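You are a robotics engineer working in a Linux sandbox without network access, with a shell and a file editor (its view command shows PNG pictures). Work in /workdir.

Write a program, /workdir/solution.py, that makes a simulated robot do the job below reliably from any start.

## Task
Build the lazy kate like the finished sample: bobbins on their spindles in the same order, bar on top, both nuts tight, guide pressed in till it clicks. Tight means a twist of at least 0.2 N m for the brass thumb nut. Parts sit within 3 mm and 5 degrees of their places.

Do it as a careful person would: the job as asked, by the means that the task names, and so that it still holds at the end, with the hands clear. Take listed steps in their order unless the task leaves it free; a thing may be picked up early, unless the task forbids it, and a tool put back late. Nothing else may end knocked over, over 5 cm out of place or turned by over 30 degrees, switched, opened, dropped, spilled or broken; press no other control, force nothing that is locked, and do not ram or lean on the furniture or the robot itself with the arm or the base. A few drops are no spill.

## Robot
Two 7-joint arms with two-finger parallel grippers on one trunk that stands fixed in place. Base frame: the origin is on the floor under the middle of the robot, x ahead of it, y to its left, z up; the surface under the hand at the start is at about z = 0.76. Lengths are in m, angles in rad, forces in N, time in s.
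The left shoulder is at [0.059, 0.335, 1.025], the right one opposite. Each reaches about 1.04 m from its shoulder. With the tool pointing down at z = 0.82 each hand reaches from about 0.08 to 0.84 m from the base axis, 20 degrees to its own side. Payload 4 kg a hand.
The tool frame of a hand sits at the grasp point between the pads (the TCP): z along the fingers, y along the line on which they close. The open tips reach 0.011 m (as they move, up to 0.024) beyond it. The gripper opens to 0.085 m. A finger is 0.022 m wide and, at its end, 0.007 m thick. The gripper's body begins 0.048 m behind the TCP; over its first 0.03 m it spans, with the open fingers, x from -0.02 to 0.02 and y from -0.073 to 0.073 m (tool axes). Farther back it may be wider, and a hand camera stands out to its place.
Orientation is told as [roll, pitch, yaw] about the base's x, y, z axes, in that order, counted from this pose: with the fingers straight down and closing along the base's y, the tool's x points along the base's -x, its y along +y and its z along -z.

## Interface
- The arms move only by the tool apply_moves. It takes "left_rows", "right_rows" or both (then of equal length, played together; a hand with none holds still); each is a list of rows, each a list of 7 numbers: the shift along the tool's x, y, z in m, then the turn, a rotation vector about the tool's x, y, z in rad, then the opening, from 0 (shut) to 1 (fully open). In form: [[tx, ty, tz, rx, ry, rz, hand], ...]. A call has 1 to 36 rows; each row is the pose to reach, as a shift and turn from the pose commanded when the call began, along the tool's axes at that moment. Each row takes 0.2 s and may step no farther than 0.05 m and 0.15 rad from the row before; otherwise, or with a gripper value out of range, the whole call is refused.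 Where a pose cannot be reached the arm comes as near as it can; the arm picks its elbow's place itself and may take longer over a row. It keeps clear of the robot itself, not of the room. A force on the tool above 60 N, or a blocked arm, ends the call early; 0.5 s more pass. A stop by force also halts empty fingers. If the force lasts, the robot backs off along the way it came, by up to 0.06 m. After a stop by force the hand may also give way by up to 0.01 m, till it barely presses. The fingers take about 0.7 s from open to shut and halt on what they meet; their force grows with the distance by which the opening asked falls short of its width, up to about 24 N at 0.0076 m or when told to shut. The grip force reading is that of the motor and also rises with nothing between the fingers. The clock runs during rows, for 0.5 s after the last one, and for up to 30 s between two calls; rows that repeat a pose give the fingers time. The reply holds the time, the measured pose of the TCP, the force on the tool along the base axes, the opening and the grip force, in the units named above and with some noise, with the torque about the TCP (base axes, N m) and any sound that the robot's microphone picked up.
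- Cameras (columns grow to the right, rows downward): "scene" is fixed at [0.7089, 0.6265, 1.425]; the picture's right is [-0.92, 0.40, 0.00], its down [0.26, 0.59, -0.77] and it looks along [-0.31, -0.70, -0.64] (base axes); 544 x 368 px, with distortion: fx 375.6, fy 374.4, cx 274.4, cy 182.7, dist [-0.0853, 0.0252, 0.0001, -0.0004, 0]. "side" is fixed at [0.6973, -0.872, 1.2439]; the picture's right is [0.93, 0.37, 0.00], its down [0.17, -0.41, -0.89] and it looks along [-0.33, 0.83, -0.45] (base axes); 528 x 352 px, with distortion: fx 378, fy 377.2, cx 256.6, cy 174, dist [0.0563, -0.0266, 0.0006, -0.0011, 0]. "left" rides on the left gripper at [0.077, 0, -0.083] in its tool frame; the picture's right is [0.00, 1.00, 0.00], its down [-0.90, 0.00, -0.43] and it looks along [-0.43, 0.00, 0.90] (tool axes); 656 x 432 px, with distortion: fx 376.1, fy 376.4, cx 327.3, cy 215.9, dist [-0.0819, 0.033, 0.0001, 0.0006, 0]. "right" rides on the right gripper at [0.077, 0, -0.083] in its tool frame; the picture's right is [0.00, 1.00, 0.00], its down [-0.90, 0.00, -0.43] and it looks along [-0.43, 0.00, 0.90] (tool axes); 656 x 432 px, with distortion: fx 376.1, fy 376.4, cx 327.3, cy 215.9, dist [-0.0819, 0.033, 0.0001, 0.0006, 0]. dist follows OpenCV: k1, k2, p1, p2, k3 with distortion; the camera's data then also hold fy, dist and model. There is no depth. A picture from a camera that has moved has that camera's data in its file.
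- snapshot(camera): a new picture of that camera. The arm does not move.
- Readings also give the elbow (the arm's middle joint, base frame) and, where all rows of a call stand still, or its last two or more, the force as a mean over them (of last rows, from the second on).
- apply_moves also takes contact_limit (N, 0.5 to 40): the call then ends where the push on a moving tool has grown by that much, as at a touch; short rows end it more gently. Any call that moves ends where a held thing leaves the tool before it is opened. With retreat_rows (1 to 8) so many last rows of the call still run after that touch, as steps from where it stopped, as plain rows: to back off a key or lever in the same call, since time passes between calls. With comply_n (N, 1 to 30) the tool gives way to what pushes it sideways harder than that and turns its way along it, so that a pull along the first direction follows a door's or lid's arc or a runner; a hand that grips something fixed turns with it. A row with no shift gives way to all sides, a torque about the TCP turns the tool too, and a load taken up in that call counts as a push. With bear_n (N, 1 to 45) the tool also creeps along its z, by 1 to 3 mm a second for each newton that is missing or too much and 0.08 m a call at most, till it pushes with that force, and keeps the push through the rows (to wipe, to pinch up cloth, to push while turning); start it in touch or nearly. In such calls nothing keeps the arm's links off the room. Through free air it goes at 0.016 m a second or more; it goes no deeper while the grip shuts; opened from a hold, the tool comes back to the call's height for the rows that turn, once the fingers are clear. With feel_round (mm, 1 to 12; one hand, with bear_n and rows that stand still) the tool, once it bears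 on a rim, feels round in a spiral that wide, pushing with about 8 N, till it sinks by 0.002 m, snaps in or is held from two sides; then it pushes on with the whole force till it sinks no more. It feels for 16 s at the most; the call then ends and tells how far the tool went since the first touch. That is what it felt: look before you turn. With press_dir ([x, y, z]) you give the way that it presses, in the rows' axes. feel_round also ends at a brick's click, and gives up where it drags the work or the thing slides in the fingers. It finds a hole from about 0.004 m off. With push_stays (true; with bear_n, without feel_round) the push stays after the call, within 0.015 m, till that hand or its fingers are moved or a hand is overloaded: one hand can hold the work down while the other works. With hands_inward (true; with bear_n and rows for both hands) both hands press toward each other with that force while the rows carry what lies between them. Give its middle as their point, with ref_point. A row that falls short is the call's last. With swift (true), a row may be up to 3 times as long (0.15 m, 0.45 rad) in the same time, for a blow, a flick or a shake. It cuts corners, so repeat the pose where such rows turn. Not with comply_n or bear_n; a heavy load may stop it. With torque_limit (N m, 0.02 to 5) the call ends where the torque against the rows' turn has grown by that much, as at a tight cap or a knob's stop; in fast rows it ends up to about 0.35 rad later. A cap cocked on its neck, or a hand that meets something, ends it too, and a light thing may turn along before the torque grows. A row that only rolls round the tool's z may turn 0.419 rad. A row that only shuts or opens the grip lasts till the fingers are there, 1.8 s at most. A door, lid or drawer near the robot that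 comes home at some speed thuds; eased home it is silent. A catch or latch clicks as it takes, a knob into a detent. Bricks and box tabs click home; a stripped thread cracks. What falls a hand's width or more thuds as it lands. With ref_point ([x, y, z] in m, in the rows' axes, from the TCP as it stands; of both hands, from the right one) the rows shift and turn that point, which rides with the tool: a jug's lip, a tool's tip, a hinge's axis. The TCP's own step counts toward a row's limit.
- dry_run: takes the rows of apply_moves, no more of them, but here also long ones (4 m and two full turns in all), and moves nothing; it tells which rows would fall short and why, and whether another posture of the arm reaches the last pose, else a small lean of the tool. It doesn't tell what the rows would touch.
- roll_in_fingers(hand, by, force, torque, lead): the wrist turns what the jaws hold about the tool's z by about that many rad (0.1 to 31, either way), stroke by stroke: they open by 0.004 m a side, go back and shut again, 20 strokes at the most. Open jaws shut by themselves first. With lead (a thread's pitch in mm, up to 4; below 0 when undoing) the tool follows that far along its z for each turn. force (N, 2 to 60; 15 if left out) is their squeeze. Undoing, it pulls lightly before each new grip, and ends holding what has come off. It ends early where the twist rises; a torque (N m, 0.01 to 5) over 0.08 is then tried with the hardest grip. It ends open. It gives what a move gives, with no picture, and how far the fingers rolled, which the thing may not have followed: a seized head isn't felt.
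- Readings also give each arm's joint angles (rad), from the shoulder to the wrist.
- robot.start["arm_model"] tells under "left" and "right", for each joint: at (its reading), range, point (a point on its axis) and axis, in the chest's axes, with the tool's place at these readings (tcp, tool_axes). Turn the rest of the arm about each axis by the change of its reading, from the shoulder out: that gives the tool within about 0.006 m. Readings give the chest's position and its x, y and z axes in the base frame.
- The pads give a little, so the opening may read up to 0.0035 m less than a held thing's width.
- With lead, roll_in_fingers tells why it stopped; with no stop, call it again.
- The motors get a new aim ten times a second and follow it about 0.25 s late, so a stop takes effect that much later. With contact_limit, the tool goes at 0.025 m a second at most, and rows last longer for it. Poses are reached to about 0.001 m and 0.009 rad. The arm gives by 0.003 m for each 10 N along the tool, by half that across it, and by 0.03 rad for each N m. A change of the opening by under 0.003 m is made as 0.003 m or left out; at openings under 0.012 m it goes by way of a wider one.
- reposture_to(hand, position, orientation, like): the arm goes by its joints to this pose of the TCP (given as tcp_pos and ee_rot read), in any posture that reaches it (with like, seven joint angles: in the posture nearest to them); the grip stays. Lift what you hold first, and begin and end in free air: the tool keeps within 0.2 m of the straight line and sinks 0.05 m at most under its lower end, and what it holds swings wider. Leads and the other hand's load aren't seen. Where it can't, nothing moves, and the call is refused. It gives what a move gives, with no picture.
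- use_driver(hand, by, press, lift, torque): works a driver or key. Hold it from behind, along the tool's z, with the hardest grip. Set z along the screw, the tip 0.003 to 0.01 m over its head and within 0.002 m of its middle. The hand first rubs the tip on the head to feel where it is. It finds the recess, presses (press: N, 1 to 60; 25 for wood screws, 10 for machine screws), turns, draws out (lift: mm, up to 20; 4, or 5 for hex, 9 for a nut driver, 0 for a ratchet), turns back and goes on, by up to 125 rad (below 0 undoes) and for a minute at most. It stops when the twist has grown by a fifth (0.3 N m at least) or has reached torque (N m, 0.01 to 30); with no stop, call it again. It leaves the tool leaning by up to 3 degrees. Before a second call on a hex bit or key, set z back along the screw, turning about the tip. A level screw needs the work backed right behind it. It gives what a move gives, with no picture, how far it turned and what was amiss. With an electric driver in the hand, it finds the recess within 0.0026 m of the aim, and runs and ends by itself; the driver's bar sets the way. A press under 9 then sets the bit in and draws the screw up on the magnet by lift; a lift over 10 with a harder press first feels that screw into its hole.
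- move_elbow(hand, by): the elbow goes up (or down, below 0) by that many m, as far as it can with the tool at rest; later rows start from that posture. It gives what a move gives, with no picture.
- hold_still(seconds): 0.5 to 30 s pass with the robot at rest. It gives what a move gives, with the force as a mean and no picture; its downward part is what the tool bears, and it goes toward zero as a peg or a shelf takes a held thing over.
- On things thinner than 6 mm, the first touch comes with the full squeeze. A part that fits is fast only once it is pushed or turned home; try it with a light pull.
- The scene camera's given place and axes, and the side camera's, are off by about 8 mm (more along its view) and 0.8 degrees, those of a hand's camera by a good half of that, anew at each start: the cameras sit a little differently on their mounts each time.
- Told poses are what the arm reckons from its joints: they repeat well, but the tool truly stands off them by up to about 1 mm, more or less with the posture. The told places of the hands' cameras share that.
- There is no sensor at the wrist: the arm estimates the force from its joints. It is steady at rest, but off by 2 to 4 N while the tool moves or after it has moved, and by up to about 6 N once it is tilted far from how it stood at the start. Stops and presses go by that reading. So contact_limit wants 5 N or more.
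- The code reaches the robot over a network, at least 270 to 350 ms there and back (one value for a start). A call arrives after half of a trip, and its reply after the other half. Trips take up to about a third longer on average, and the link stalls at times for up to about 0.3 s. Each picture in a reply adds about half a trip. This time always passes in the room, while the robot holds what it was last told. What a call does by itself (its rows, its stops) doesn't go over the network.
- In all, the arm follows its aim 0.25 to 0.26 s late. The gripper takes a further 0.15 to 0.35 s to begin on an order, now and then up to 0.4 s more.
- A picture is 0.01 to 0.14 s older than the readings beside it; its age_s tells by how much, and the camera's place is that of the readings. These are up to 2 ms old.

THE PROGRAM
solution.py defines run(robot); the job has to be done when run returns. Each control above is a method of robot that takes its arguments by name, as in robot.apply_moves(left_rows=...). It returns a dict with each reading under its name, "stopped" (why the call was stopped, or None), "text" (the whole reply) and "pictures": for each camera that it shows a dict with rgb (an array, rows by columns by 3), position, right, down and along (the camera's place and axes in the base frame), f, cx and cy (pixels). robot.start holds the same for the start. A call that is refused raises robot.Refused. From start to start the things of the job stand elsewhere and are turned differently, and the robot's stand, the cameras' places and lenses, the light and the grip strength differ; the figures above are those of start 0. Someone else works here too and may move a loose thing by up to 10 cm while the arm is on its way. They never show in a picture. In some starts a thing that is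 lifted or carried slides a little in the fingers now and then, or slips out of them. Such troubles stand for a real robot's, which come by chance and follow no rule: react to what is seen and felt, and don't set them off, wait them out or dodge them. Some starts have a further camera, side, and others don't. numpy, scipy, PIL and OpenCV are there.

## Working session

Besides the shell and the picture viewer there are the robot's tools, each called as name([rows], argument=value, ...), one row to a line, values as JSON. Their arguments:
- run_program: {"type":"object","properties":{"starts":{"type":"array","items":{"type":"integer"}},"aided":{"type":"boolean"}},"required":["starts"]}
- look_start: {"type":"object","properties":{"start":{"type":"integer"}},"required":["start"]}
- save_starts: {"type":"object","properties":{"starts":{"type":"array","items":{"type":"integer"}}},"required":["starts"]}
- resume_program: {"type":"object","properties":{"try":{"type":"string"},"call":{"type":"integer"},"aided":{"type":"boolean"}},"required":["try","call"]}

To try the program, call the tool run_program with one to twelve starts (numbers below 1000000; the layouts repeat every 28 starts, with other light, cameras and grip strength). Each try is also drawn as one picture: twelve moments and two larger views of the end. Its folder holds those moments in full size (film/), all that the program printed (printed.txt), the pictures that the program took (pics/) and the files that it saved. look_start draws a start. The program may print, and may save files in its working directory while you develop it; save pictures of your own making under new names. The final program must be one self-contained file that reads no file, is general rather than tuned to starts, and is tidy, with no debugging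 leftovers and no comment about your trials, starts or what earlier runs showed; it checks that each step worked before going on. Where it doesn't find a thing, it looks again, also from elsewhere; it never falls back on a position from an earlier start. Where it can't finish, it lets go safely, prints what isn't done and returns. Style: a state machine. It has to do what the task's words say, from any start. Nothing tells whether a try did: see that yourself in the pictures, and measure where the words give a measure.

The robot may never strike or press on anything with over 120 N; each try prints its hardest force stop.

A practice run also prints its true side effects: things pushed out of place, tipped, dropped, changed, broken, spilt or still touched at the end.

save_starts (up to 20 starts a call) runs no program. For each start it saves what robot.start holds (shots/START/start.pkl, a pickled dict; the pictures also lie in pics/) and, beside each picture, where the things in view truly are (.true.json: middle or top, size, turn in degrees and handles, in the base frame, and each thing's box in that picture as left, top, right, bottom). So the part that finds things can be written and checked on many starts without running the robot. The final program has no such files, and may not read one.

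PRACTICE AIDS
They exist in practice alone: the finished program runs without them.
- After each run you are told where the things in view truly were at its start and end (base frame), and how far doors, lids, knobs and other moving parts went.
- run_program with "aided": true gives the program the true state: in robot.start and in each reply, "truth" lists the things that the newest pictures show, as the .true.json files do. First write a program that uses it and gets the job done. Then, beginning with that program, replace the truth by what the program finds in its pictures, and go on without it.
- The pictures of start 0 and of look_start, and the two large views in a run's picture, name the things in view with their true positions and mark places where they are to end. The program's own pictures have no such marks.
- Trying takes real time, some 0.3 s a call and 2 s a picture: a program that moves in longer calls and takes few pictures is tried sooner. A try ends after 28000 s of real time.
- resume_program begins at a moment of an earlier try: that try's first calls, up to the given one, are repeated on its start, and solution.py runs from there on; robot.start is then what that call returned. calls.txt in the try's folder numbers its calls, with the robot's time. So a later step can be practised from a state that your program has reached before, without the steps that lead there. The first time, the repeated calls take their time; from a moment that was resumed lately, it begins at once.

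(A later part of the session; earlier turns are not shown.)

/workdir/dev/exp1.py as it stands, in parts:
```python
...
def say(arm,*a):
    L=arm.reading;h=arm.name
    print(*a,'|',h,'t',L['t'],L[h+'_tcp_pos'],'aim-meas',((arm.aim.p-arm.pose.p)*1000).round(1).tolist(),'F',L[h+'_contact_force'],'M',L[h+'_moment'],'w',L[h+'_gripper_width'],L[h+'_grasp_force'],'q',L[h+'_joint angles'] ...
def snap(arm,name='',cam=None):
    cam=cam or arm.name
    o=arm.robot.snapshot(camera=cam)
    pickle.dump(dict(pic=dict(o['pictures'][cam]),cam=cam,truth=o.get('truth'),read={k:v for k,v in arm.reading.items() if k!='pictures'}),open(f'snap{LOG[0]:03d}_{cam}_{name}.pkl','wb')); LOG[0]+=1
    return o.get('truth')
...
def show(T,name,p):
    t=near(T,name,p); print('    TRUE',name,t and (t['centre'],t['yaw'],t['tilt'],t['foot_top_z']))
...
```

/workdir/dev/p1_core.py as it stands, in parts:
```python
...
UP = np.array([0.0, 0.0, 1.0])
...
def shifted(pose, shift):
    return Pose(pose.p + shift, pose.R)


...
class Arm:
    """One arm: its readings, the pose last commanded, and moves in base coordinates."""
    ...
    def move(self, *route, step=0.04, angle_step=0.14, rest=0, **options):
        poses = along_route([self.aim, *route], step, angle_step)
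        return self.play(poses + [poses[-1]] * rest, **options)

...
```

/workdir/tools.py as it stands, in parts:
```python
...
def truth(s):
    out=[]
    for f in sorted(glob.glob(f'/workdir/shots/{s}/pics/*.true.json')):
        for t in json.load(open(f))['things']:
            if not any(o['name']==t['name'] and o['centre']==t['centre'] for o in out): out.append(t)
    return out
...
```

```bash
cd /workdir && ls -la . dev tmp runs && cat dev/p1_core.py
```

```text
.:
total 48
drwxr-xr-x  8 agent agent  4096 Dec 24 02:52 .
drwxr-xr-x 22 root  root   4096 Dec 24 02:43 ..
drwxr-xr-x  2 agent agent  4096 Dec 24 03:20 dev
drwxr-xr-x  2 agent agent  4096 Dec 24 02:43 pics
drwxr-xr-x  8 agent agent  4096 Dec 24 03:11 runs
drwxr-xr-x 33 agent agent  4096 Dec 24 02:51 shots
-rw-r--r--  1 agent agent 10355 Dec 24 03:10 solution.py
drwxr-xr-x  3 agent agent  4096 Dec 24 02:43 start0
drwxr-xr-x  2 agent agent  4096 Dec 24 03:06 tmp
-rw-r--r--  1 agent agent   528 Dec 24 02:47 tools.py

dev:
total 36
drwxr-xr-x 2 agent agent 4096 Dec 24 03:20 .
drwxr-xr-x 8 agent agent 4096 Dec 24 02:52 ..
-rw-r--r-- 1 agent agent 1743 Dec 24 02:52 base0.py
-rw-r--r-- 1 agent agent 1274 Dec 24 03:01 exp1.py
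-rw-r--r-- 1 agent agent 1764 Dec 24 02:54 geo.py
-rw-r--r-- 1 agent agent  693 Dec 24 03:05 mont.py
-rw-r--r-- 1 agent agent 5846 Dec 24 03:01 p1_core.py
-rw-r--r-- 1 agent agent  215 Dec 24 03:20 pr.sh

runs:
total 32
drwxr-xr-x 8 agent agent 4096 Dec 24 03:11 .
drwxr-xr-x 8 agent agent 4096 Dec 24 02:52 ..
drwxr-xr-x 4 agent agent 4096 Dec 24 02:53 003_start0
drwxr-xr-x 4 agent agent 4096 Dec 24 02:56 004_start0
drwxr-xr-x 4 agent agent 4096 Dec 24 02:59 005_start0
drwxr-xr-x 4 agent agent 4096 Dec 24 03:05 006_start0
drwxr-xr-x 4 agent agent 4096 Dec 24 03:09 007_start28
drwxr-xr-x 4 agent agent 4096 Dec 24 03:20 008_start28

tmp:
total 20452
drwxr-xr-x 2 agent agent    4096 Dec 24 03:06 .
drwxr-xr-x 8 agent agent    4096 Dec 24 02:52 ..
-rw-r--r-- 1 agent agent 1628833 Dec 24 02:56 a.png
-rw-r--r-- 1 agent agent     965 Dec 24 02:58 a.py
-rw-r--r-- 1 agent agent 1225985 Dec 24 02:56 b.png
-rw-r--r-- 1 agent agent     176 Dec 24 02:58 d_right0.npy
-rw-r--r-- 1 agent agent 1515471 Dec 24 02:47 left.png
-rw-r--r-- 1 agent agent 2960495 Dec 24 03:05 m.png
-rw-r--r-- 1 agent agent 3845564 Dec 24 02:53 m0.png
-rw-r--r-- 1 agent agent 3321166 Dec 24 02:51 m1.png
-rw-r--r-- 1 agent agent 2868010 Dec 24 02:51 m2.png
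-rw-r--r-- 1 agent agent 1297399 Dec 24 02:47 right.png
-rw-r--r-- 1 agent agent    3235 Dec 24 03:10 run.py
-rw-r--r-- 1 agent agent    2850 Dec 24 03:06 run_a.py
-rw-r--r-- 1 agent agent 1279603 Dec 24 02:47 scene.png
-rw-r--r-- 1 agent agent  959442 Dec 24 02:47 side.png
"""Builds the lazy kate: spindles, bobbins, top bar, thumb nuts and thread guide."""
import itertools
from collections import namedtuple

import cv2
import numpy as np
from scipy.optimize import least_squares
from scipy.spatial.transform import Rotation

# ---------------------------------------------------------------- dimensions (m)

TABLE = 0.760
BOARD_TOP = TABLE + 0.030
POST_TOP = TABLE + 0.138
STUD_TOP = TABLE + 0.164
STAND_TOP = TABLE + 0.032
PITCH = 0.068
STUD_SPAN = 0.115
GUIDE_AHEAD = 0.058
SPINDLE_LENGTH, SPINDLE_RADIUS = 0.148, 0.005
BOBBIN_LENGTH, BOBBIN_RADIUS = 0.098, 0.026
GUIDE_LENGTH, GUIDE_RADIUS = 0.056, 0.0095
NUT_HEIGHT, NUT_RADIUS = 0.016, 0.0135
BAR_SIZE = np.array([0.026, 0.260, 0.014])

UP = np.array([0.0, 0.0, 1.0])
FULL_OPENING = 0.085
UPPER_ARM, FOREARM, WRIST_TO_TCP = 0.4207, 0.3145, 0.3095

Pose = namedtuple("Pose", "p R")


class StepFailed(Exception):
    """A step did not have the effect that it should have."""


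class Dropped(StepFailed):
    """The held part has left the fingers."""


# ---------------------------------------------------------------- geometry

def unit(v):
    return v / np.linalg.norm(v, axis=-1, keepdims=True)


def wrap(angle):
    return (angle + np.pi) % (2 * np.pi) - np.pi


def turn(vector):
    return Rotation.from_rotvec(vector).as_matrix()


def turn_of(R):
    return Rotation.from_matrix(R).as_rotvec()


def heading(angle):
    return np.array([np.cos(angle), np.sin(angle), 0.0])


def bearing(v):
    return float(np.arctan2(v[1], v[0]))


def at_height(p, z):
    return np.array([p[0], p[1], z])


def tool_axes(azimuth, tilt):
    """Fingers pointing down and, by tilt, towards azimuth; jaws level, camera on the upper side."""
    ahead = heading(azimuth)
    x = np.cos(tilt) * ahead + np.sin(tilt) * UP
    z = np.sin(tilt) * ahead - np.cos(tilt) * UP
    return np.column_stack([x, np.cross(z, x), z])


def shifted(pose, shift):
    return Pose(pose.p + shift, pose.R)


def turned_about(pose, point, vector):
    R = turn(vector)
    return Pose(point + R @ (pose.p - point), R @ pose.R)


def between(a, b, step, angle_step):
    """Poses after a up to b, evenly spaced."""
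    w = turn_of(b.R @ a.R.T)
    n = max(1, int(np.ceil(max(np.linalg.norm(b.p - a.p) / step, np.linalg.norm(w) / angle_step))))
    return [Pose(a.p + (b.p - a.p) * k / n, turn(w * k / n) @ a.R) for k in range(1, n + 1)]


def along_route(route, step, angle_step):
    return [pose for a, b in zip(route, route[1:]) for pose in between(a, b, step, angle_step)]


# ---------------------------------------------------------------- arms

class Arm:
    """One arm: its readings, the pose last commanded, and moves in base coordinates."""

    def __init__(self, robot, name):
        self.robot, self.name = robot, name
        self.side = 1.0 if name == "left" else -1.0
        start = robot.start
        self.shoulder = np.array(start["chest position"]) + [0.06, 0.335 * self.side, 0.0]
        self.reading = start
        self.aim = self.pose
        self.opening = self.width
        self.mount_error = np.zeros(6)

    @property
    def pose(self):
        R = Rotation.from_euler("xyz", self.reading[self.name + "_ee_rot"]).as_matrix()
        return Pose(np.array(self.reading[self.name + "_tcp_pos"]), R @ np.diag([-1.0, 1.0, -1.0]))

    @property
    def width(self):
        return self.reading[self.name + "_gripper_width"]

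    @property
    def force(self):
        return np.array(self.reading[self.name + "_contact_force"])

    @property
    def moment(self):
        return np.array(self.reading[self.name + "_moment"])

    def rows(self, poses):
        hand = float(np.clip(self.opening / FULL_OPENING, 0.0, 1.0))
        p, R = self.aim
        return [[*map(float, R.T @ (q.p - p)), *map(float, turn_of(R.T @ q.R)), hand] for q in poses]

    def play(self, poses, **options):
        """Runs one row for each pose; returns why it stopped, or None."""
        for i in range(0, len(poses), 36):
            chunk = poses[i:i + 36]
            self.reading = self.robot.apply_moves(**{self.name + "_rows": self.rows(chunk)}, **options)
            stopped = self.reading["stopped"]
            astray = np.linalg.norm(self.pose.p - chunk[-1].p) > 0.008 or \
                np.linalg.norm(turn_of(self.pose.R @ chunk[-1].R.T)) > 0.04
            self.aim = self.pose if stopped or astray or "bear_n" in options else chunk[-1]
            if stopped or (astray and "bear_n" not in options):
                return stopped or "fell short"
        return None

    def move(self, *route, step=0.04, angle_step=0.14, rest=0, **options):
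        poses = along_route([self.aim, *route], step, angle_step)
        return self.play(poses + [poses[-1]] * rest, **options)

    def grip(self, opening):
        self.opening = opening
        return self.play([self.aim, self.aim])

    def can_follow(self, route):
        reply = self.robot.dry_run(**{self.name + "_rows": self.rows(route)})
        return "fall short" not in reply["text"]

    def posture(self, pose):
        """Reach and wrist angles for this pose with the elbow straight up."""
        to_wrist = pose.p - WRIST_TO_TCP * pose.R[:, 2] - self.shoulder
        reach = np.linalg.norm(to_wrist)
        line = to_wrist / reach
        hinge = unit(np.cross(UP, line))
        cosine = (reach ** 2 + FOREARM ** 2 - UPPER_ARM ** 2) / (2 * reach * FOREARM)
        forearm = turn(hinge * np.arccos(np.clip(cosine, -1.0, 1.0))) @ line
        y, z = pose.R[:, 1], pose.R[:, 2]
        wrist_axis = unit(np.cross(forearm, z) + 1e-9 * hinge)
        roll = np.arctan2(np.cross(hinge, wrist_axis) @ forearm, hinge @ wrist_axis)
        bend = np.arccos(np.clip(forearm @ z, -1.0, 1.0))
        spin = np.arctan2(np.cross(wrist_axis, -y) @ z, -wrist_axis @ y)
        return reach, roll, bend, spin
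```

```bash
cd /workdir && cat dev/exp1.py && cat tmp/run.py && cat tmp/run_a.py && cat dev/geo.py && cat tools.py && cat dev/mont.py dev/pr.sh
```

```text
import pickle
LOG=[0]
def say(arm,*a):
    L=arm.reading;h=arm.name
    print(*a,'|',h,'t',L['t'],L[h+'_tcp_pos'],'aim-meas',((arm.aim.p-arm.pose.p)*1000).round(1).tolist(),'F',L[h+'_contact_force'],'M',L[h+'_moment'],'w',L[h+'_gripper_width'],L[h+'_grasp_force'],'q',L[h+'_joint angles'],L['stopped'],{k:v for k,v in L.items() if not k.startswith(('left','right','chest')) and k not in('t','text','truth','pictures','stopped')})
def snap(arm,name='',cam=None):
    cam=cam or arm.name
    o=arm.robot.snapshot(camera=cam)
    pickle.dump(dict(pic=dict(o['pictures'][cam]),cam=cam,truth=o.get('truth'),read={k:v for k,v in arm.reading.items() if k!='pictures'}),open(f'snap{LOG[0]:03d}_{cam}_{name}.pkl','wb')); LOG[0]+=1
    return o.get('truth')
def near(T,name,p):
    c=[t for t in T if name in t['name']]
    if not c: return None
    t=min(c,key=lambda t:np.linalg.norm(np.array(t['centre'])-p)); return t
def show(T,name,p):
    t=near(T,name,p); print('    TRUE',name,t and (t['centre'],t['yaw'],t['tilt'],t['foot_top_z']))
def flip(arm):
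    s=arm.side
    arm.move(Pose(np.array([0.45,0.3*s,1.08]),tool_axes(np.pi,0)))
    arm.move(Pose(np.array([0.47,0.3*s,1.08]),tool_axes(-s*np.pi/2,0)),Pose(np.array([0.52,0.3*s,1.08]),tool_axes(-s*0.5,0.4))); say(arm,'flip')
def run(robot):
    L,A=Arm(robot,'left'),Arm(robot,'right')
    base=np.array([0.6352,-0.06,0])
    s=np.array([0.513,-0.178,0.768])
    g=Pose(at_height(s,TABLE+0.029),tool_axes(0.3,0))
    A.opening=0.045
    A.move(Pose(at_height(g.p,1.0),g.R),shifted(g,UP*0.06)); say(A,'above'); snap(A,'above')
    A.move(g,contact_limit=8); say(A,'down')
    A.grip(0); say(A,'grip'); snap(A,'gripped')
    A.move(shifted(g,UP*0.19)); say(A,'up'); show(snap(A,'lifted'),'nut',s)
    st=base+[0,-STUD_SPAN,0.93]
    t=shifted(g,at_height(st-s,0.93-TABLE))
    A.move(shifted(t,UP*0.02),t);  say(A,'over'); show(snap(A,'over'),'nut',st)
    A.move(shifted(t,-UP*0.02),step=0.002,contact_limit=6); say(A,'insert'); show(snap(A,'in'),'nut',st)
    for k in range(5):
        A.reading=robot.roll_in_fingers(hand='right',by=[6.3,12,31,31,31][k],torque=0.35,lead=1.0); A.aim=A.pose; A.opening=A.width; say(A,'roll'); show(snap(A,'rolled'),'nut',st)
    A.opening=0.045
    A.move(shifted(A.aim,UP*0.08)); show(snap(A,'released'),'nut',st)
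    s=np.array([0.462,-0.038,0.768]); tilt=np.radians(25)
    g=Pose(at_height(s,TABLE+0.0315)-heading(0.7)*0.0085,tool_axes(0.7,tilt))
    A.move(Pose(at_height(g.p,1.0),g.R),shifted(g,UP*0.06)); say(A,'above'); snap(A,'above')
    A.move(g,contact_limit=8); say(A,'down')
    A.grip(0); say(A,'grip'); snap(A,'gripped')
    A.move(shifted(g,UP*0.19)); say(A,'up'); show(snap(A,'lifted'),'nut',s)
    st=base+[0,STUD_SPAN,0.93]
    t=shifted(g,at_height(st-s,0.93-TABLE))
    t=turned_about(t,st,UP*0.7)
    A.move(shifted(t,UP*0.02),t);  say(A,'over'); show(snap(A,'over'),'nut',st)
    A.move(shifted(t,-UP*0.02),step=0.002,contact_limit=6); say(A,'insert'); show(snap(A,'in'),'nut',st)
    a=A.aim; sweep=1.9
    for k in range(8):
        poses=[shifted(turned_about(a,st,-UP*sweep*j/14),-UP*0.001*sweep*j/14/6.283) for j in range(1,15)]
        A.play(poses,torque_limit=0.3); say(A,'turn')
        A.grip(0.036); show(snap(A,'turned'),'nut',st)
        a=shifted(a,-UP*0.001*sweep/6.283)
        A.play([turned_about(a,st,-UP*sweep*j/14) for j in range(13,-1,-1)]); say(A,'back')
        A.grip(0); say(A,'grip')
    A.grip(0.04); A.move(shifted(A.aim,UP*0.08)); show(snap(A,'released'),'nut',st)
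    A.move(Pose(np.array([0.45,-0.4,1.08]),tool_axes(0.5,0.2)))
    A=L
    s=np.array([0.564,0.222,0.788]); tilt=np.radians(30)
    g=Pose(at_height(s,0.816-0.004)-heading(-0.6)*0.004,tool_axes(-0.6,tilt))
    A.opening=0.04
    A.move(Pose(at_height(g.p,1.0),g.R),shifted(g,UP*0.06)); say(A,'above'); snap(A,'above')
    A.move(g,contact_limit=8); say(A,'down')
    A.grip(0); say(A,'grip'); snap(A,'gripped')
    A.move(shifted(g,UP*0.06)); say(A,'up'); show(snap(A,'lifted'),'guide',s)
    h=base+[-GUIDE_AHEAD,0,0.8]
    t=turned_about(shifted(g,at_height(h-s,0.794-TABLE)),h,UP*0.4)
    A.move(shifted(t,UP*0.03+np.array([-0.04,0.15,0])),shifted(t,UP*0.03+np.array([-0.04,0,0])),shifted(t,UP*0.02),t);  say(A,'over'); show(snap(A,'over'),'guide',h)
    for lim in (6,10,16,24):
        A.move(shifted(t,-UP*0.03),step=0.002,contact_limit=lim); say(A,'insert',lim); show(snap(A,'in'),'guide',h)
    A.grip(0.04); A.move(shifted(A.aim,UP*0.03+np.array([-0.04,0,0]))); show(snap(A,'released'),'guide',h)
def run(robot):
    L,Rr=Arm(robot,'left'),Arm(robot,'right')
    T=robot.start['truth']
    flip(L); flip(Rr)
    Rr.move(Pose(np.array([0.40,-0.45,1.1]),tool_axes(0.5,0.1)))
    base=np.array([0.6352,-0.06,0])
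    tilt=np.radians(30)
    sp=sorted([np.array(t['centre']) for t in T if t['name']=='wooden spindle'],key=lambda p:p[1])
    for i,s in enumerate(sp):
        g=Pose(at_height(s,0.914-0.028),tool_axes(-0.3,tilt))
        L.opening=0.03
        L.move(Pose(at_height(L.aim.p,1.06),L.aim.R),Pose(at_height(g.p,1.04),g.R),shifted(g,UP*0.07)); say(L,'above'); snap(L,'above')
        L.move(g,contact_limit=8); say(L,'down')
        L.grip(0); say(L,'grip'); snap(L,'gripped')
        L.move(shifted(g,UP*0.035),step=0.01); say(L,'lift')
        h=base+[0,PITCH*(i-1),0]+np.array([[0,0,0],[0.001,0.001,0],[0.0025,0,0]][i])
        R=tool_axes(-0.5,tilt)
        L.move(Pose(at_height(g.p,1.06),g.R)); say(L,'up'); show(snap(L,'lifted'),'wooden spindle',L.pose.p-UP*0.046)
        L.move(Pose(at_height(h,1.06),R),Pose(at_height(h,BOARD_TOP+0.12+0.004),R)); say(L,'over'); show(snap(L,'over'),'wooden spindle',L.pose.p-UP*0.046)
        L.move(Pose(at_height(h,BOARD_TOP+0.12-0.035),R),step=0.003,contact_limit=6); say(L,'insert'); show(snap(L,'in'),'wooden spindle',L.pose.p-UP*0.046)
        L.move(shifted(L.aim,-UP*0.02),step=0.002,contact_limit=12); say(L,'insert2'); show(snap(L,'in'),'wooden spindle',L.pose.p-UP*0.046)
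        L.grip(0.03); say(L,'open')
        L.move(shifted(L.aim,UP*0.07)); show(snap(L,'released'),'wooden spindle',at_height(h,0.84))
    for i,c in enumerate(['blue','yellow','red']):
        s=np.array(near(T,c,base)['centre'])
        g=Pose(at_height(s,0.858-0.012 if i==1 else 0.858-0.03),tool_axes(-1.5 if i==0 else -1.0 if i==1 else -0.6,tilt))
        dz=g.p[2]-TABLE
        L.opening=0.075
        L.move(Pose(at_height(L.aim.p,1.04),L.aim.R),Pose(at_height(g.p,1.04),g.R),shifted(g,UP*0.09)); say(L,'above'); snap(L,'above')
        L.move(g,contact_limit=8); say(L,'down')
        L.grip(0); say(L,'grip'); snap(L,'gripped')
        h=base+[0,PITCH*(i-1),0]
        R=tool_axes(-1.1,tilt)
        L.move(Pose(at_height(g.p,0.94+dz),g.R)); say(L,'up'); show(snap(L,'lifted'),c,L.pose.p)
        L.move(Pose(at_height(h,0.94+dz),R),Pose(at_height(h,0.925+dz),R)); say(L,'over'); show(snap(L,'over'),c,L.pose.p)
        L.move(Pose(at_height(h,0.89+dz),R),step=0.003,contact_limit=6); say(L,'insert')
        L.move(Pose(at_height(h,0.78+dz),R),contact_limit=6); say(L,'insert2'); show(snap(L,'in'),c,L.pose.p)
        L.grip(0.058); say(L,'open')
        L.move(shifted(L.aim,UP*0.12),contact_limit=8); TT=snap(L,'released'); show(TT,c,at_height(h,0.84));show(TT,'wooden spindle',at_height(h,0.84))
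    L.move(Pose(at_height(L.aim.p,1.05),L.aim.R),Pose(np.array([0.52,0.35,1.08]),tool_axes(-0.5,0.4)))
import sys; sys.path.insert(0,'/workdir')
from tools import *
from scipy.optimize import least_squares
from scipy.spatial.transform import Rotation as Rot
class Cam:
    def __init__(s,pic,d=np.zeros(6)):
        s.pic=pic; s.rgb=pic['rgb']
        R=np.array([pic['right'],pic['down'],pic['along']]).T; u,_,v=np.linalg.svd(R); R=u@v
        s.p=np.array(pic['position'])+R@d[:3]; s.R=R@Rot.from_rotvec(d[3:]).as_matrix()
        s.K=np.array([[pic['f'],0,pic['cx']],[0,pic['fy'],pic['cy']],[0,0,1]]); s.d=np.array(pic['dist'],float)
    def proj(s,P):
        q=(np.asarray(P,float)-s.p)@s.R; x=q[...,0]/q[...,2]; y=q[...,1]/q[...,2]; r=x*x+y*y; k1,k2,p1,p2,k3=s.d
        f=1+r*(k1+r*(k2+r*k3))
        return np.stack([s.K[0,0]*(x*f+2*p1*x*y+p2*(r+2*x*x))+s.K[0,2], s.K[1,1]*(y*f+p1*(r+2*y*y)+2*p2*x*y)+s.K[1,2]],-1)
    def ray(s,uv):
        n=cv2.undistortPointsIter(np.asarray(uv,float).reshape(-1,1,2),s.K,s.d,None,None,(3,30,1e-9)).reshape(-1,2)
        return np.c_[n,np.ones(len(n))]@s.R.T
    def plane(s,uv,z,ax=2):
        r=s.ray(uv); return s.p+r*((z-s.p[ax])/r[:,ax])[:,None]
    def warp(s,o,a,b,na,nb):
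        P=np.array(o)+np.arange(na)[None,:,None]*np.array(a)+np.arange(nb)[:,None,None]*np.array(b)
        uv=s.proj(P).astype(np.float32)
        return cv2.remap(s.rgb,uv[...,0],uv[...,1],cv2.INTER_CUBIC)
def snaps(run): return [pickle.load(open(f,'rb')) for f in sorted(glob.glob(f'/workdir/runs/{run}/snap*.pkl'))]
def cent(rgb,uv,r=12):
    g=rgb[...,0].astype(float); x,y=np.round(uv).astype(int)
    w=g[y-r:y+r+1,x-r:x+r+1]; hi=np.median(np.r_[w[0],w[-1],w[:,0],w[:,-1]]); lo=w.min()
    m=np.clip((hi-w)/(hi-lo)*2-0.5,0,1); yy,xx=np.mgrid[-r:r+1,-r:r+1]
    return np.array([x+(m*xx).sum()/m.sum(),y+(m*yy).sum()/m.sum()]), m.sum()
import pickle, json, numpy as np, cv2, glob
from PIL import Image
def load(s): return pickle.load(open(f'/workdir/shots/{s}/start.pkl','rb'))
def truth(s):
    out=[]
    for f in sorted(glob.glob(f'/workdir/shots/{s}/pics/*.true.json')):
        for t in json.load(open(f))['things']:
            if not any(o['name']==t['name'] and o['centre']==t['centre'] for o in out): out.append(t)
    return out
def up(im,k): return cv2.resize(im,None,fx=k,fy=k,interpolation=cv2.INTER_CUBIC)
def save(im,p): Image.fromarray(im).save(p)
import sys; sys.path.insert(0,'/workdir/dev')
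from geo import *
import os
run=sys.argv[1]; idx=[int(a) for a in sys.argv[2].split(',')]; cols=int(sys.argv[3]) if len(sys.argv)>3 else 3
k=float(sys.argv[4]) if len(sys.argv)>4 else 0.8
ims=[]
for i in idx:
    f=glob.glob(f'/workdir/runs/{run}*/snap{i:03d}*.pkl')[0]; im=pickle.load(open(f,'rb'))['pic']['rgb']
    im=cv2.resize(im,(int(656*k),int(432*k)),interpolation=cv2.INTER_AREA if k<1 else cv2.INTER_CUBIC)
    ims.append(cv2.putText(im.copy(),os.path.basename(f)[4:-4],(5,18),0,0.55,(0,255,0),2))
while len(ims)%cols: ims.append(ims[0]*0)
save(np.vstack([np.hstack(ims[i:i+cols]) for i in range(0,len(ims),cols)]),'/workdir/tmp/m.png')
sed 's/, /,/g; s/ q \[[^]]*\]//; s/; the commanded pose[^{]*//; s/{.stopped in row[^}]*}//; s/the force on the tool changed by as much as was asked/TOUCH/' $(ls -d /workdir/runs/$1*)/printed.txt | cut -c1-${2:-400}
```

```bash
cd /workdir && tail -32 runs/008_start28/printed.txt | sed 's/ q \[[^]]*\]//' | cut -c1-520; grep -c heard runs/008_start28/printed.txt; cat runs/008_start28/calls.txt | tail -32; ls runs/008_start28 | tail -20
```

```text
    TRUE nut ([0.635, 0.055, 0.923], 59.0, 0, [0.915, 0.931])
back | right t 522.8 [0.6343, 0.0465, 0.9471] aim-meas [-0.6, -0.2, 0.5] F [-0.1, -0.6, 1.3] M [-0.03, -0.01, 0.22] w 0.0356 0.2 None {}
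grip | right t 524.5 [0.6336, 0.0466, 0.9474] aim-meas [0.1, -0.3, 0.2] F [-2.3, -1.0, 1.2] M [0.03, 0.09, 0.21] w 0.0264 41.5 None {}
turn | right t 528.1 [0.6276, 0.0591, 0.9471] aim-meas [-0.1, 0.1, 0.2] F [-2.8, -2.4, -1.0] M [0.25, 0.0, 0.01] w 0.0264 40.7 None {}
    TRUE nut ([0.635, 0.055, 0.923], -50.0, 0, [0.915, 0.931])
back | right t 534.0 [0.6341, 0.0468, 0.9469] aim-meas [-0.4, -0.5, 0.4] F [-0.5, -0.3, 1.2] M [-0.01, -0.18, 0.2] w 0.0364 0.1 None {}
grip | right t 535.8 [0.6337, 0.0469, 0.947] aim-meas [0.0, -0.6, 0.3] F [-0.5, -0.5, 0.9] M [0.09, -0.02, 0.32] w 0.0264 40.4 None {}
turn | right t 539.4 [0.6276, 0.0592, 0.9467] aim-meas [-0.1, 0.0, 0.3] F [-1.4, -2.6, 0.2] M [-0.07, 0.13, 0.17] w 0.0264 41.0 None {}
    TRUE nut ([0.635, 0.055, 0.923], -160.0, 0, [0.915, 0.931])
back | right t 545.1 [0.6345, 0.0463, 0.9459] aim-meas [-0.8, 0.0, 1.1] F [0.3, -0.2, 0.6] M [-0.01, -0.04, 0.26] w 0.0364 0.0 None {}
grip | right t 546.7 [0.6339, 0.0465, 0.9461] aim-meas [-0.2, -0.2, 0.9] F [-2.1, -0.5, 0.9] M [0.04, -0.09, 0.28] w 0.0268 40.7 None {}
turn | right t 550.3 [0.6277, 0.0592, 0.9459] aim-meas [-0.2, 0.0, 0.8] F [-1.5, -2.8, 1.0] M [0.28, 0.17, 0.26] w 0.0268 40.9 None {}
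    TRUE nut ([0.635, 0.055, 0.923], 91.0, 0, [0.915, 0.931])
back | right t 556.2 [0.6347, 0.0472, 0.9465] aim-meas [-1.0, -0.9, 0.2] F [0.6, 1.0, 0.5] M [-0.31, -0.17, 0.18] w 0.036 0.0 None {}
grip | right t 558.0 [0.6338, 0.0471, 0.9465] aim-meas [-0.1, -0.8, 0.2] F [-2.1, -0.3, 0.8] M [-0.11, -0.15, 0.19] w 0.0264 40.7 None {}
    TRUE nut ([0.635, 0.055, 0.923], 91.0, 0, [0.915, 0.931])
above | left t 568.9 [0.5612, 0.2249, 0.8724] aim-meas [-0.5, -0.6, -0.4] F [0.9, -1.4, 0.1] M [0.26, 0.12, 0.11] w 0.0404 0.1 None {}
down | left t 572.6 [0.5606, 0.2248, 0.8123] aim-meas [0.1, -0.5, -0.3] F [0.7, -1.8, 0.3] M [0.38, 0.1, 0.15] w 0.0404 0.0 None {}
grip | left t 574.5 [0.5606, 0.225, 0.8128] aim-meas [0.1, -0.7, -0.8] F [1.2, -1.5, 1.6] M [0.4, 0.14, 0.15] w 0.0188 40.4 None {}
up | left t 576.2 [0.5605, 0.2254, 0.8725] aim-meas [0.2, -1.1, -0.5] F [0.4, -1.6, -1.6] M [0.24, -0.06, 0.08] w 0.0188 40.5 None {}
    TRUE guide ([0.564, 0.221, 0.848], -47.0, 0, [0.82, 0.876])
over | left t 580.0 [0.5739, -0.0588, 0.8472] aim-meas [-0.6, -0.4, -1.2] F [2.4, -1.0, 0.0] M [0.16, 0.32, 0.18] w 0.0188 41.1 None {}
    TRUE guide ([0.577, -0.06, 0.821], -24.0, 1, [0.793, 0.849])
insert 6 | left t 584.0 [0.5739, -0.0588, 0.828] aim-meas [0.0, 0.0, 0.0] F [0.6, -0.8, 1.3] M [0.28, 0.07, 0.22] w 0.0188 41.0 stopped in row 14 (left hand): the force on the tool changed by as much as was asked; the commanded pose now lies on the row's line, as far along as the tool got {'stopped in row 14 (left hand)': "the force on the tool changed by as much as was asked; the commanded pose now lies on the row's line, as far along as the tool got"}
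    TRUE guide ([0.577, -0.06, 0.802], -24.0, 1, [0.774, 0.83])
insert 10 | left t 586.5 [0.5738, -0.0588, 0.828] aim-meas [0.0, 0.0, 0.0] F [1.0, -0.6, 0.5] M [0.19, 0.05, 0.13] w 0.0188 40.8 stopped in row 6 (left hand): the force on the tool changed by as much as was asked; the commanded pose now lies on the row's line, as far along as the tool got {'stopped in row 6 (left hand)': "the force on the tool changed by as much as was asked; the commanded pose now lies on the row's line, as far along as the tool got"}
    TRUE guide ([0.577, -0.06, 0.802], -24.0, 1, [0.774, 0.83])
insert 16 | left t 589.4 [0.5738, -0.0588, 0.828] aim-meas [0.0, 0.0, 0.0] F [1.5, -2.4, 1.4] M [0.42, 0.14, 0.21] w 0.0188 40.5 stopped in row 7 (left hand): the force on the tool changed by as much as was asked; the commanded pose now lies on the row's line, as far along as the tool got {'stopped in row 7 (left hand)': "the force on the tool changed by as much as was asked; the commanded pose now lies on the row's line, as far along as the tool got"}
    TRUE guide ([0.577, -0.06, 0.802], -24.0, 0, [0.774, 0.83])
insert 24 | left t 592.2 [0.574, -0.059, 0.8277] aim-meas [0.0, 0.0, 0.0] F [-1.6, 3.1, 17.2] M [0.42, 0.3, 0.16] w 0.0188 41.4 None {}
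    TRUE guide ([0.577, -0.06, 0.802], -24.0, 1, [0.774, 0.83])
    TRUE guide ([0.577, -0.06, 0.802], -24.0, 0, [0.774, 0.83])
0
184 541.1 s snapshot
185 545.1 s apply_moves
186 546.7 s apply_moves
187 550.3 s apply_moves
188 551.9 s apply_moves
189 552.2 s snapshot
190 556.2 s apply_moves
191 558.0 s apply_moves
192 559.6 s apply_moves
193 561.1 s apply_moves
194 561.4 s snapshot
195 565.8 s apply_moves
196 568.9 s apply_moves
197 569.2 s snapshot
198 572.6 s apply_moves
199 574.5 s apply_moves
200 574.8 s snapshot
201 576.2 s apply_moves
202 576.5 s snapshot
203 580.0 s apply_moves
204 580.3 s snapshot
205 584.0 s apply_moves
206 584.4 s snapshot
207 586.5 s apply_moves
208 586.9 s snapshot
209 589.4 s apply_moves
210 589.8 s snapshot
211 592.2 s apply_moves
212 592.5 s snapshot
213 595.1 s apply_moves
214 596.3 s apply_moves
215 596.6 s snapshot
snap015_right_in.pkl
snap016_right_turned.pkl
snap017_right_turned.pkl
snap018_right_turned.pkl
snap019_right_turned.pkl
snap020_right_turned.pkl
snap021_right_turned.pkl
snap022_right_turned.pkl
snap023_right_turned.pkl
snap024_right_released.pkl
snap025_left_above.pkl
snap026_left_gripped.pkl
snap027_left_lifted.pkl
snap028_left_over.pkl
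snap029_left_in.pkl
snap030_left_in.pkl
snap031_left_in.pkl
snap032_left_in.pkl
snap033_left_released.pkl
solution.py
```

```bash
cd /workdir && python3 -c "
from tools import *
for t in truth(0): print(t)
"
```

```text
{'name': 'wooden spindle', 'centre': [0.628, 0.303, 0.84], 'size': [0.01, 0.01, 0.148], 'yaw': -73.0, 'tilt': 0, 'foot_top_z': [0.766, 0.914], 'box': [389, 286, 416, 362]}
{'name': 'red bobbin', 'centre': [0.496, 0.077, 0.809], 'size': [0.052, 0.052, 0.098], 'yaw': 10.0, 'tilt': 0, 'foot_top_z': [0.76, 0.858], 'box': [169, 167, 240, 243]}
{'name': 'wooden spindle', 'centre': [0.642, 0.255, 0.84], 'size': [0.01, 0.01, 0.148], 'yaw': -73.0, 'tilt': 0, 'foot_top_z': [0.766, 0.914], 'box': [353, 295, 369, 371]}
{'name': 'yellow bobbin', 'centre': [0.484, 0.208, 0.809], 'size': [0.052, 0.052, 0.098], 'yaw': -56.0, 'tilt': 0, 'foot_top_z': [0.76, 0.858], 'box': [295, 158, 347, 235]}
{'name': 'wooden spindle', 'centre': [0.657, 0.207, 0.84], 'size': [0.01, 0.01, 0.148], 'yaw': -73.0, 'tilt': 0, 'foot_top_z': [0.766, 0.914], 'box': [315, 304, 325, 380]}
{'name': 'blue bobbin', 'centre': [0.468, 0.305, 0.809], 'size': [0.052, 0.052, 0.098], 'yaw': -171.0, 'tilt': 0, 'foot_top_z': [0.76, 0.858], 'box': [381, 146, 445, 222]}
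{'name': 'top bar', 'centre': [0.484, -0.348, 0.767], 'size': [0.26, 0.026, 0.014], 'yaw': -90.0, 'tilt': 0, 'foot_top_z': [0.76, 0.774], 'box': [-5, 178, -2, 187]}
{'name': 'brass thumb nut', 'centre': [0.513, -0.178, 0.768], 'size': [0.027, 0.027, 0.016], 'yaw': -10.0, 'tilt': 0, 'foot_top_z': [0.76, 0.776], 'box': [12, 190, 39, 212]}
{'name': 'brass thumb nut', 'centre': [0.462, -0.038, 0.768], 'size': [0.027, 0.027, 0.016], 'yaw': -155.0, 'tilt': 0, 'foot_top_z': [0.76, 0.776], 'box': [107, 152, 134, 175]}
{'name': 'white thread guide', 'centre': [0.564, 0.222, 0.788], 'size': [0.019, 0.019, 0.056], 'yaw': -47.0, 'tilt': 0, 'foot_top_z': [0.76, 0.816], 'box': [326, 233, 342, 264]}
{'name': 'lazy kate base', 'centre': [0.613, -0.06, 0.842], 'size': [0.26, 0.113, 0.164], 'yaw': -90.0, 'tilt': 0, 'foot_top_z': [0.76, 0.924], 'box': [-5, 228, 228, 348]}
{'name': 'finished sample kate', 'centre': [0.633, -0.365, 0.854], 'size': [0.26, 0.113, 0.189], 'yaw': -90.0, 'tilt': 0, 'foot_top_z': [0.76, 0.949], 'box': [-5, 240, 29, 316]}
{'name': 'spindle stand', 'centre': [0.65, 0.231, 0.776], 'size': [0.19, 0.05, 0.032], 'yaw': -73.0, 'tilt': 0, 'foot_top_z': [0.76, 0.792], 'box': [267, 258, 412, 330]}
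```

View /workdir/start0/pics/000_scene.png

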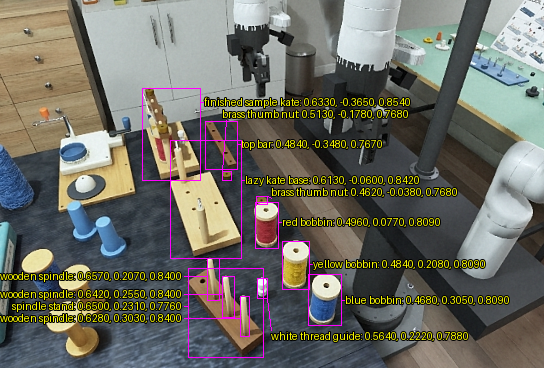

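```bash
cd /workdir && python3 dev/mont.py 008 25,27,28,29,32,33 3 0.8; grep -n "click" -r runs/008_start28/*.txt | head; ls runs/008_start28 | head -20; cat runs/008_start28/*.json 2>/dev/null | head -50
```

```text
calls.txt
film
film.png
pics
printed.txt
snap000_right_above.pkl
snap001_right_gripped.pkl
snap002_right_lifted.pkl
snap003_right_over.pkl
snap004_right_in.pkl
snap005_right_rolled.pkl
snap006_right_rolled.pkl
snap007_right_rolled.pkl
snap008_right_rolled.pkl
snap009_right_rolled.pkl
snap010_right_released.pkl
snap011_right_above.pkl
snap012_right_gripped.pkl
snap013_right_lifted.pkl
snap014_right_over.pkl
```

View /workdir/tmp/m.png

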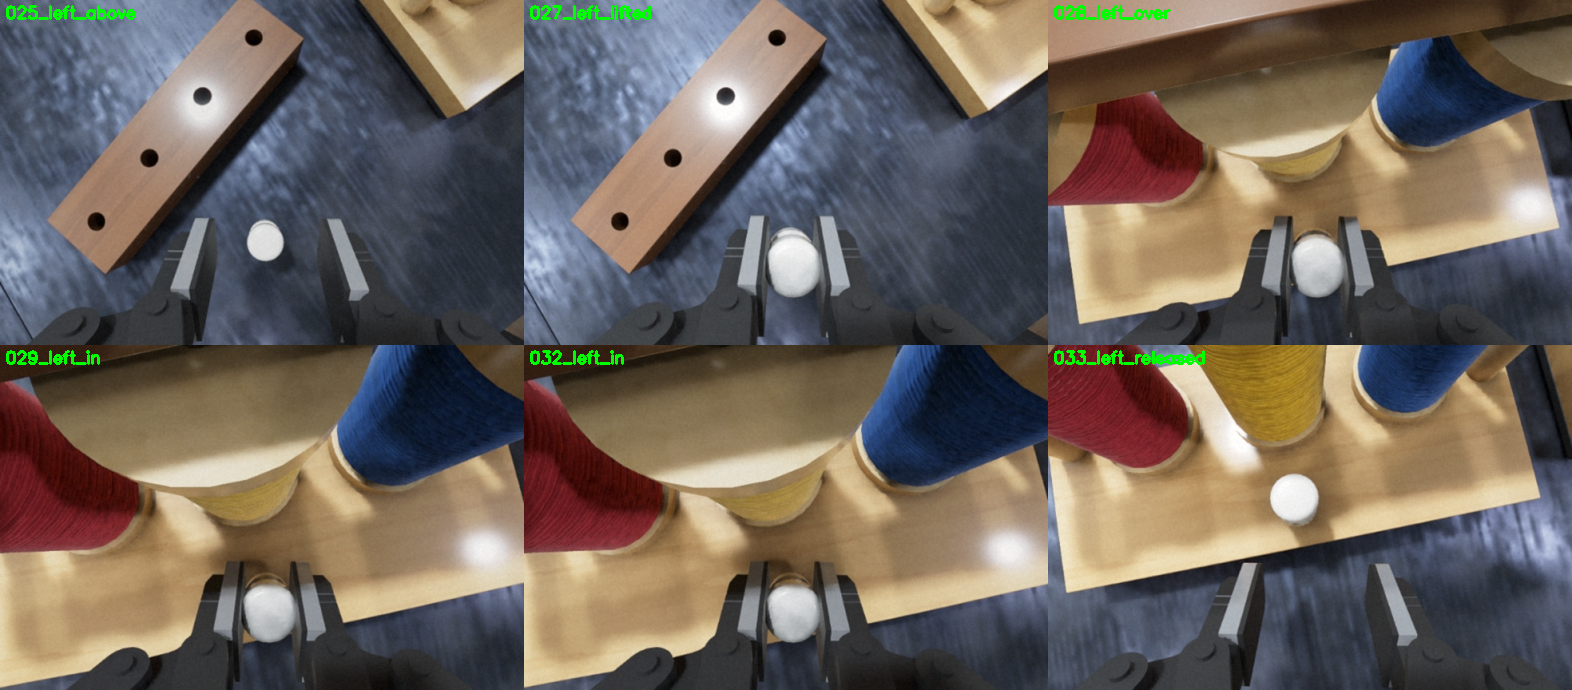

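```bash
cd /workdir && cat > tmp/run.py <<'E'
def run(robot):
    A=Arm(robot,'left'); A.opening=0
    h=np.array([0.577,-0.06,0.8])
    t=A.aim
    A.move(shifted(t,-UP*0.012),step=0.002); say(A,'down12'); print(A.reading['text'][-300:]); show(snap(A,'in'),'guide',h)
    for d in (0.015,0.017,0.018,0.019,0.020,0.022,0.025,0.028):
        A.move(shifted(t,-UP*d),step=0.002,rest=2); say(A,'down',d);  show(snap(A,'in'),'guide',h)
    print(A.reading['text'])
    for d in (0.019,0.017,0.015,0.012):
        A.move(shifted(t,-UP*d),step=0.002,rest=2); say(A,'pull',d);  show(snap(A,'in'),'guide',h)
    print('end')
E
cat dev/p1_core.py dev/exp1.py tmp/run.py > solution.py
```

```text
(no output)
```

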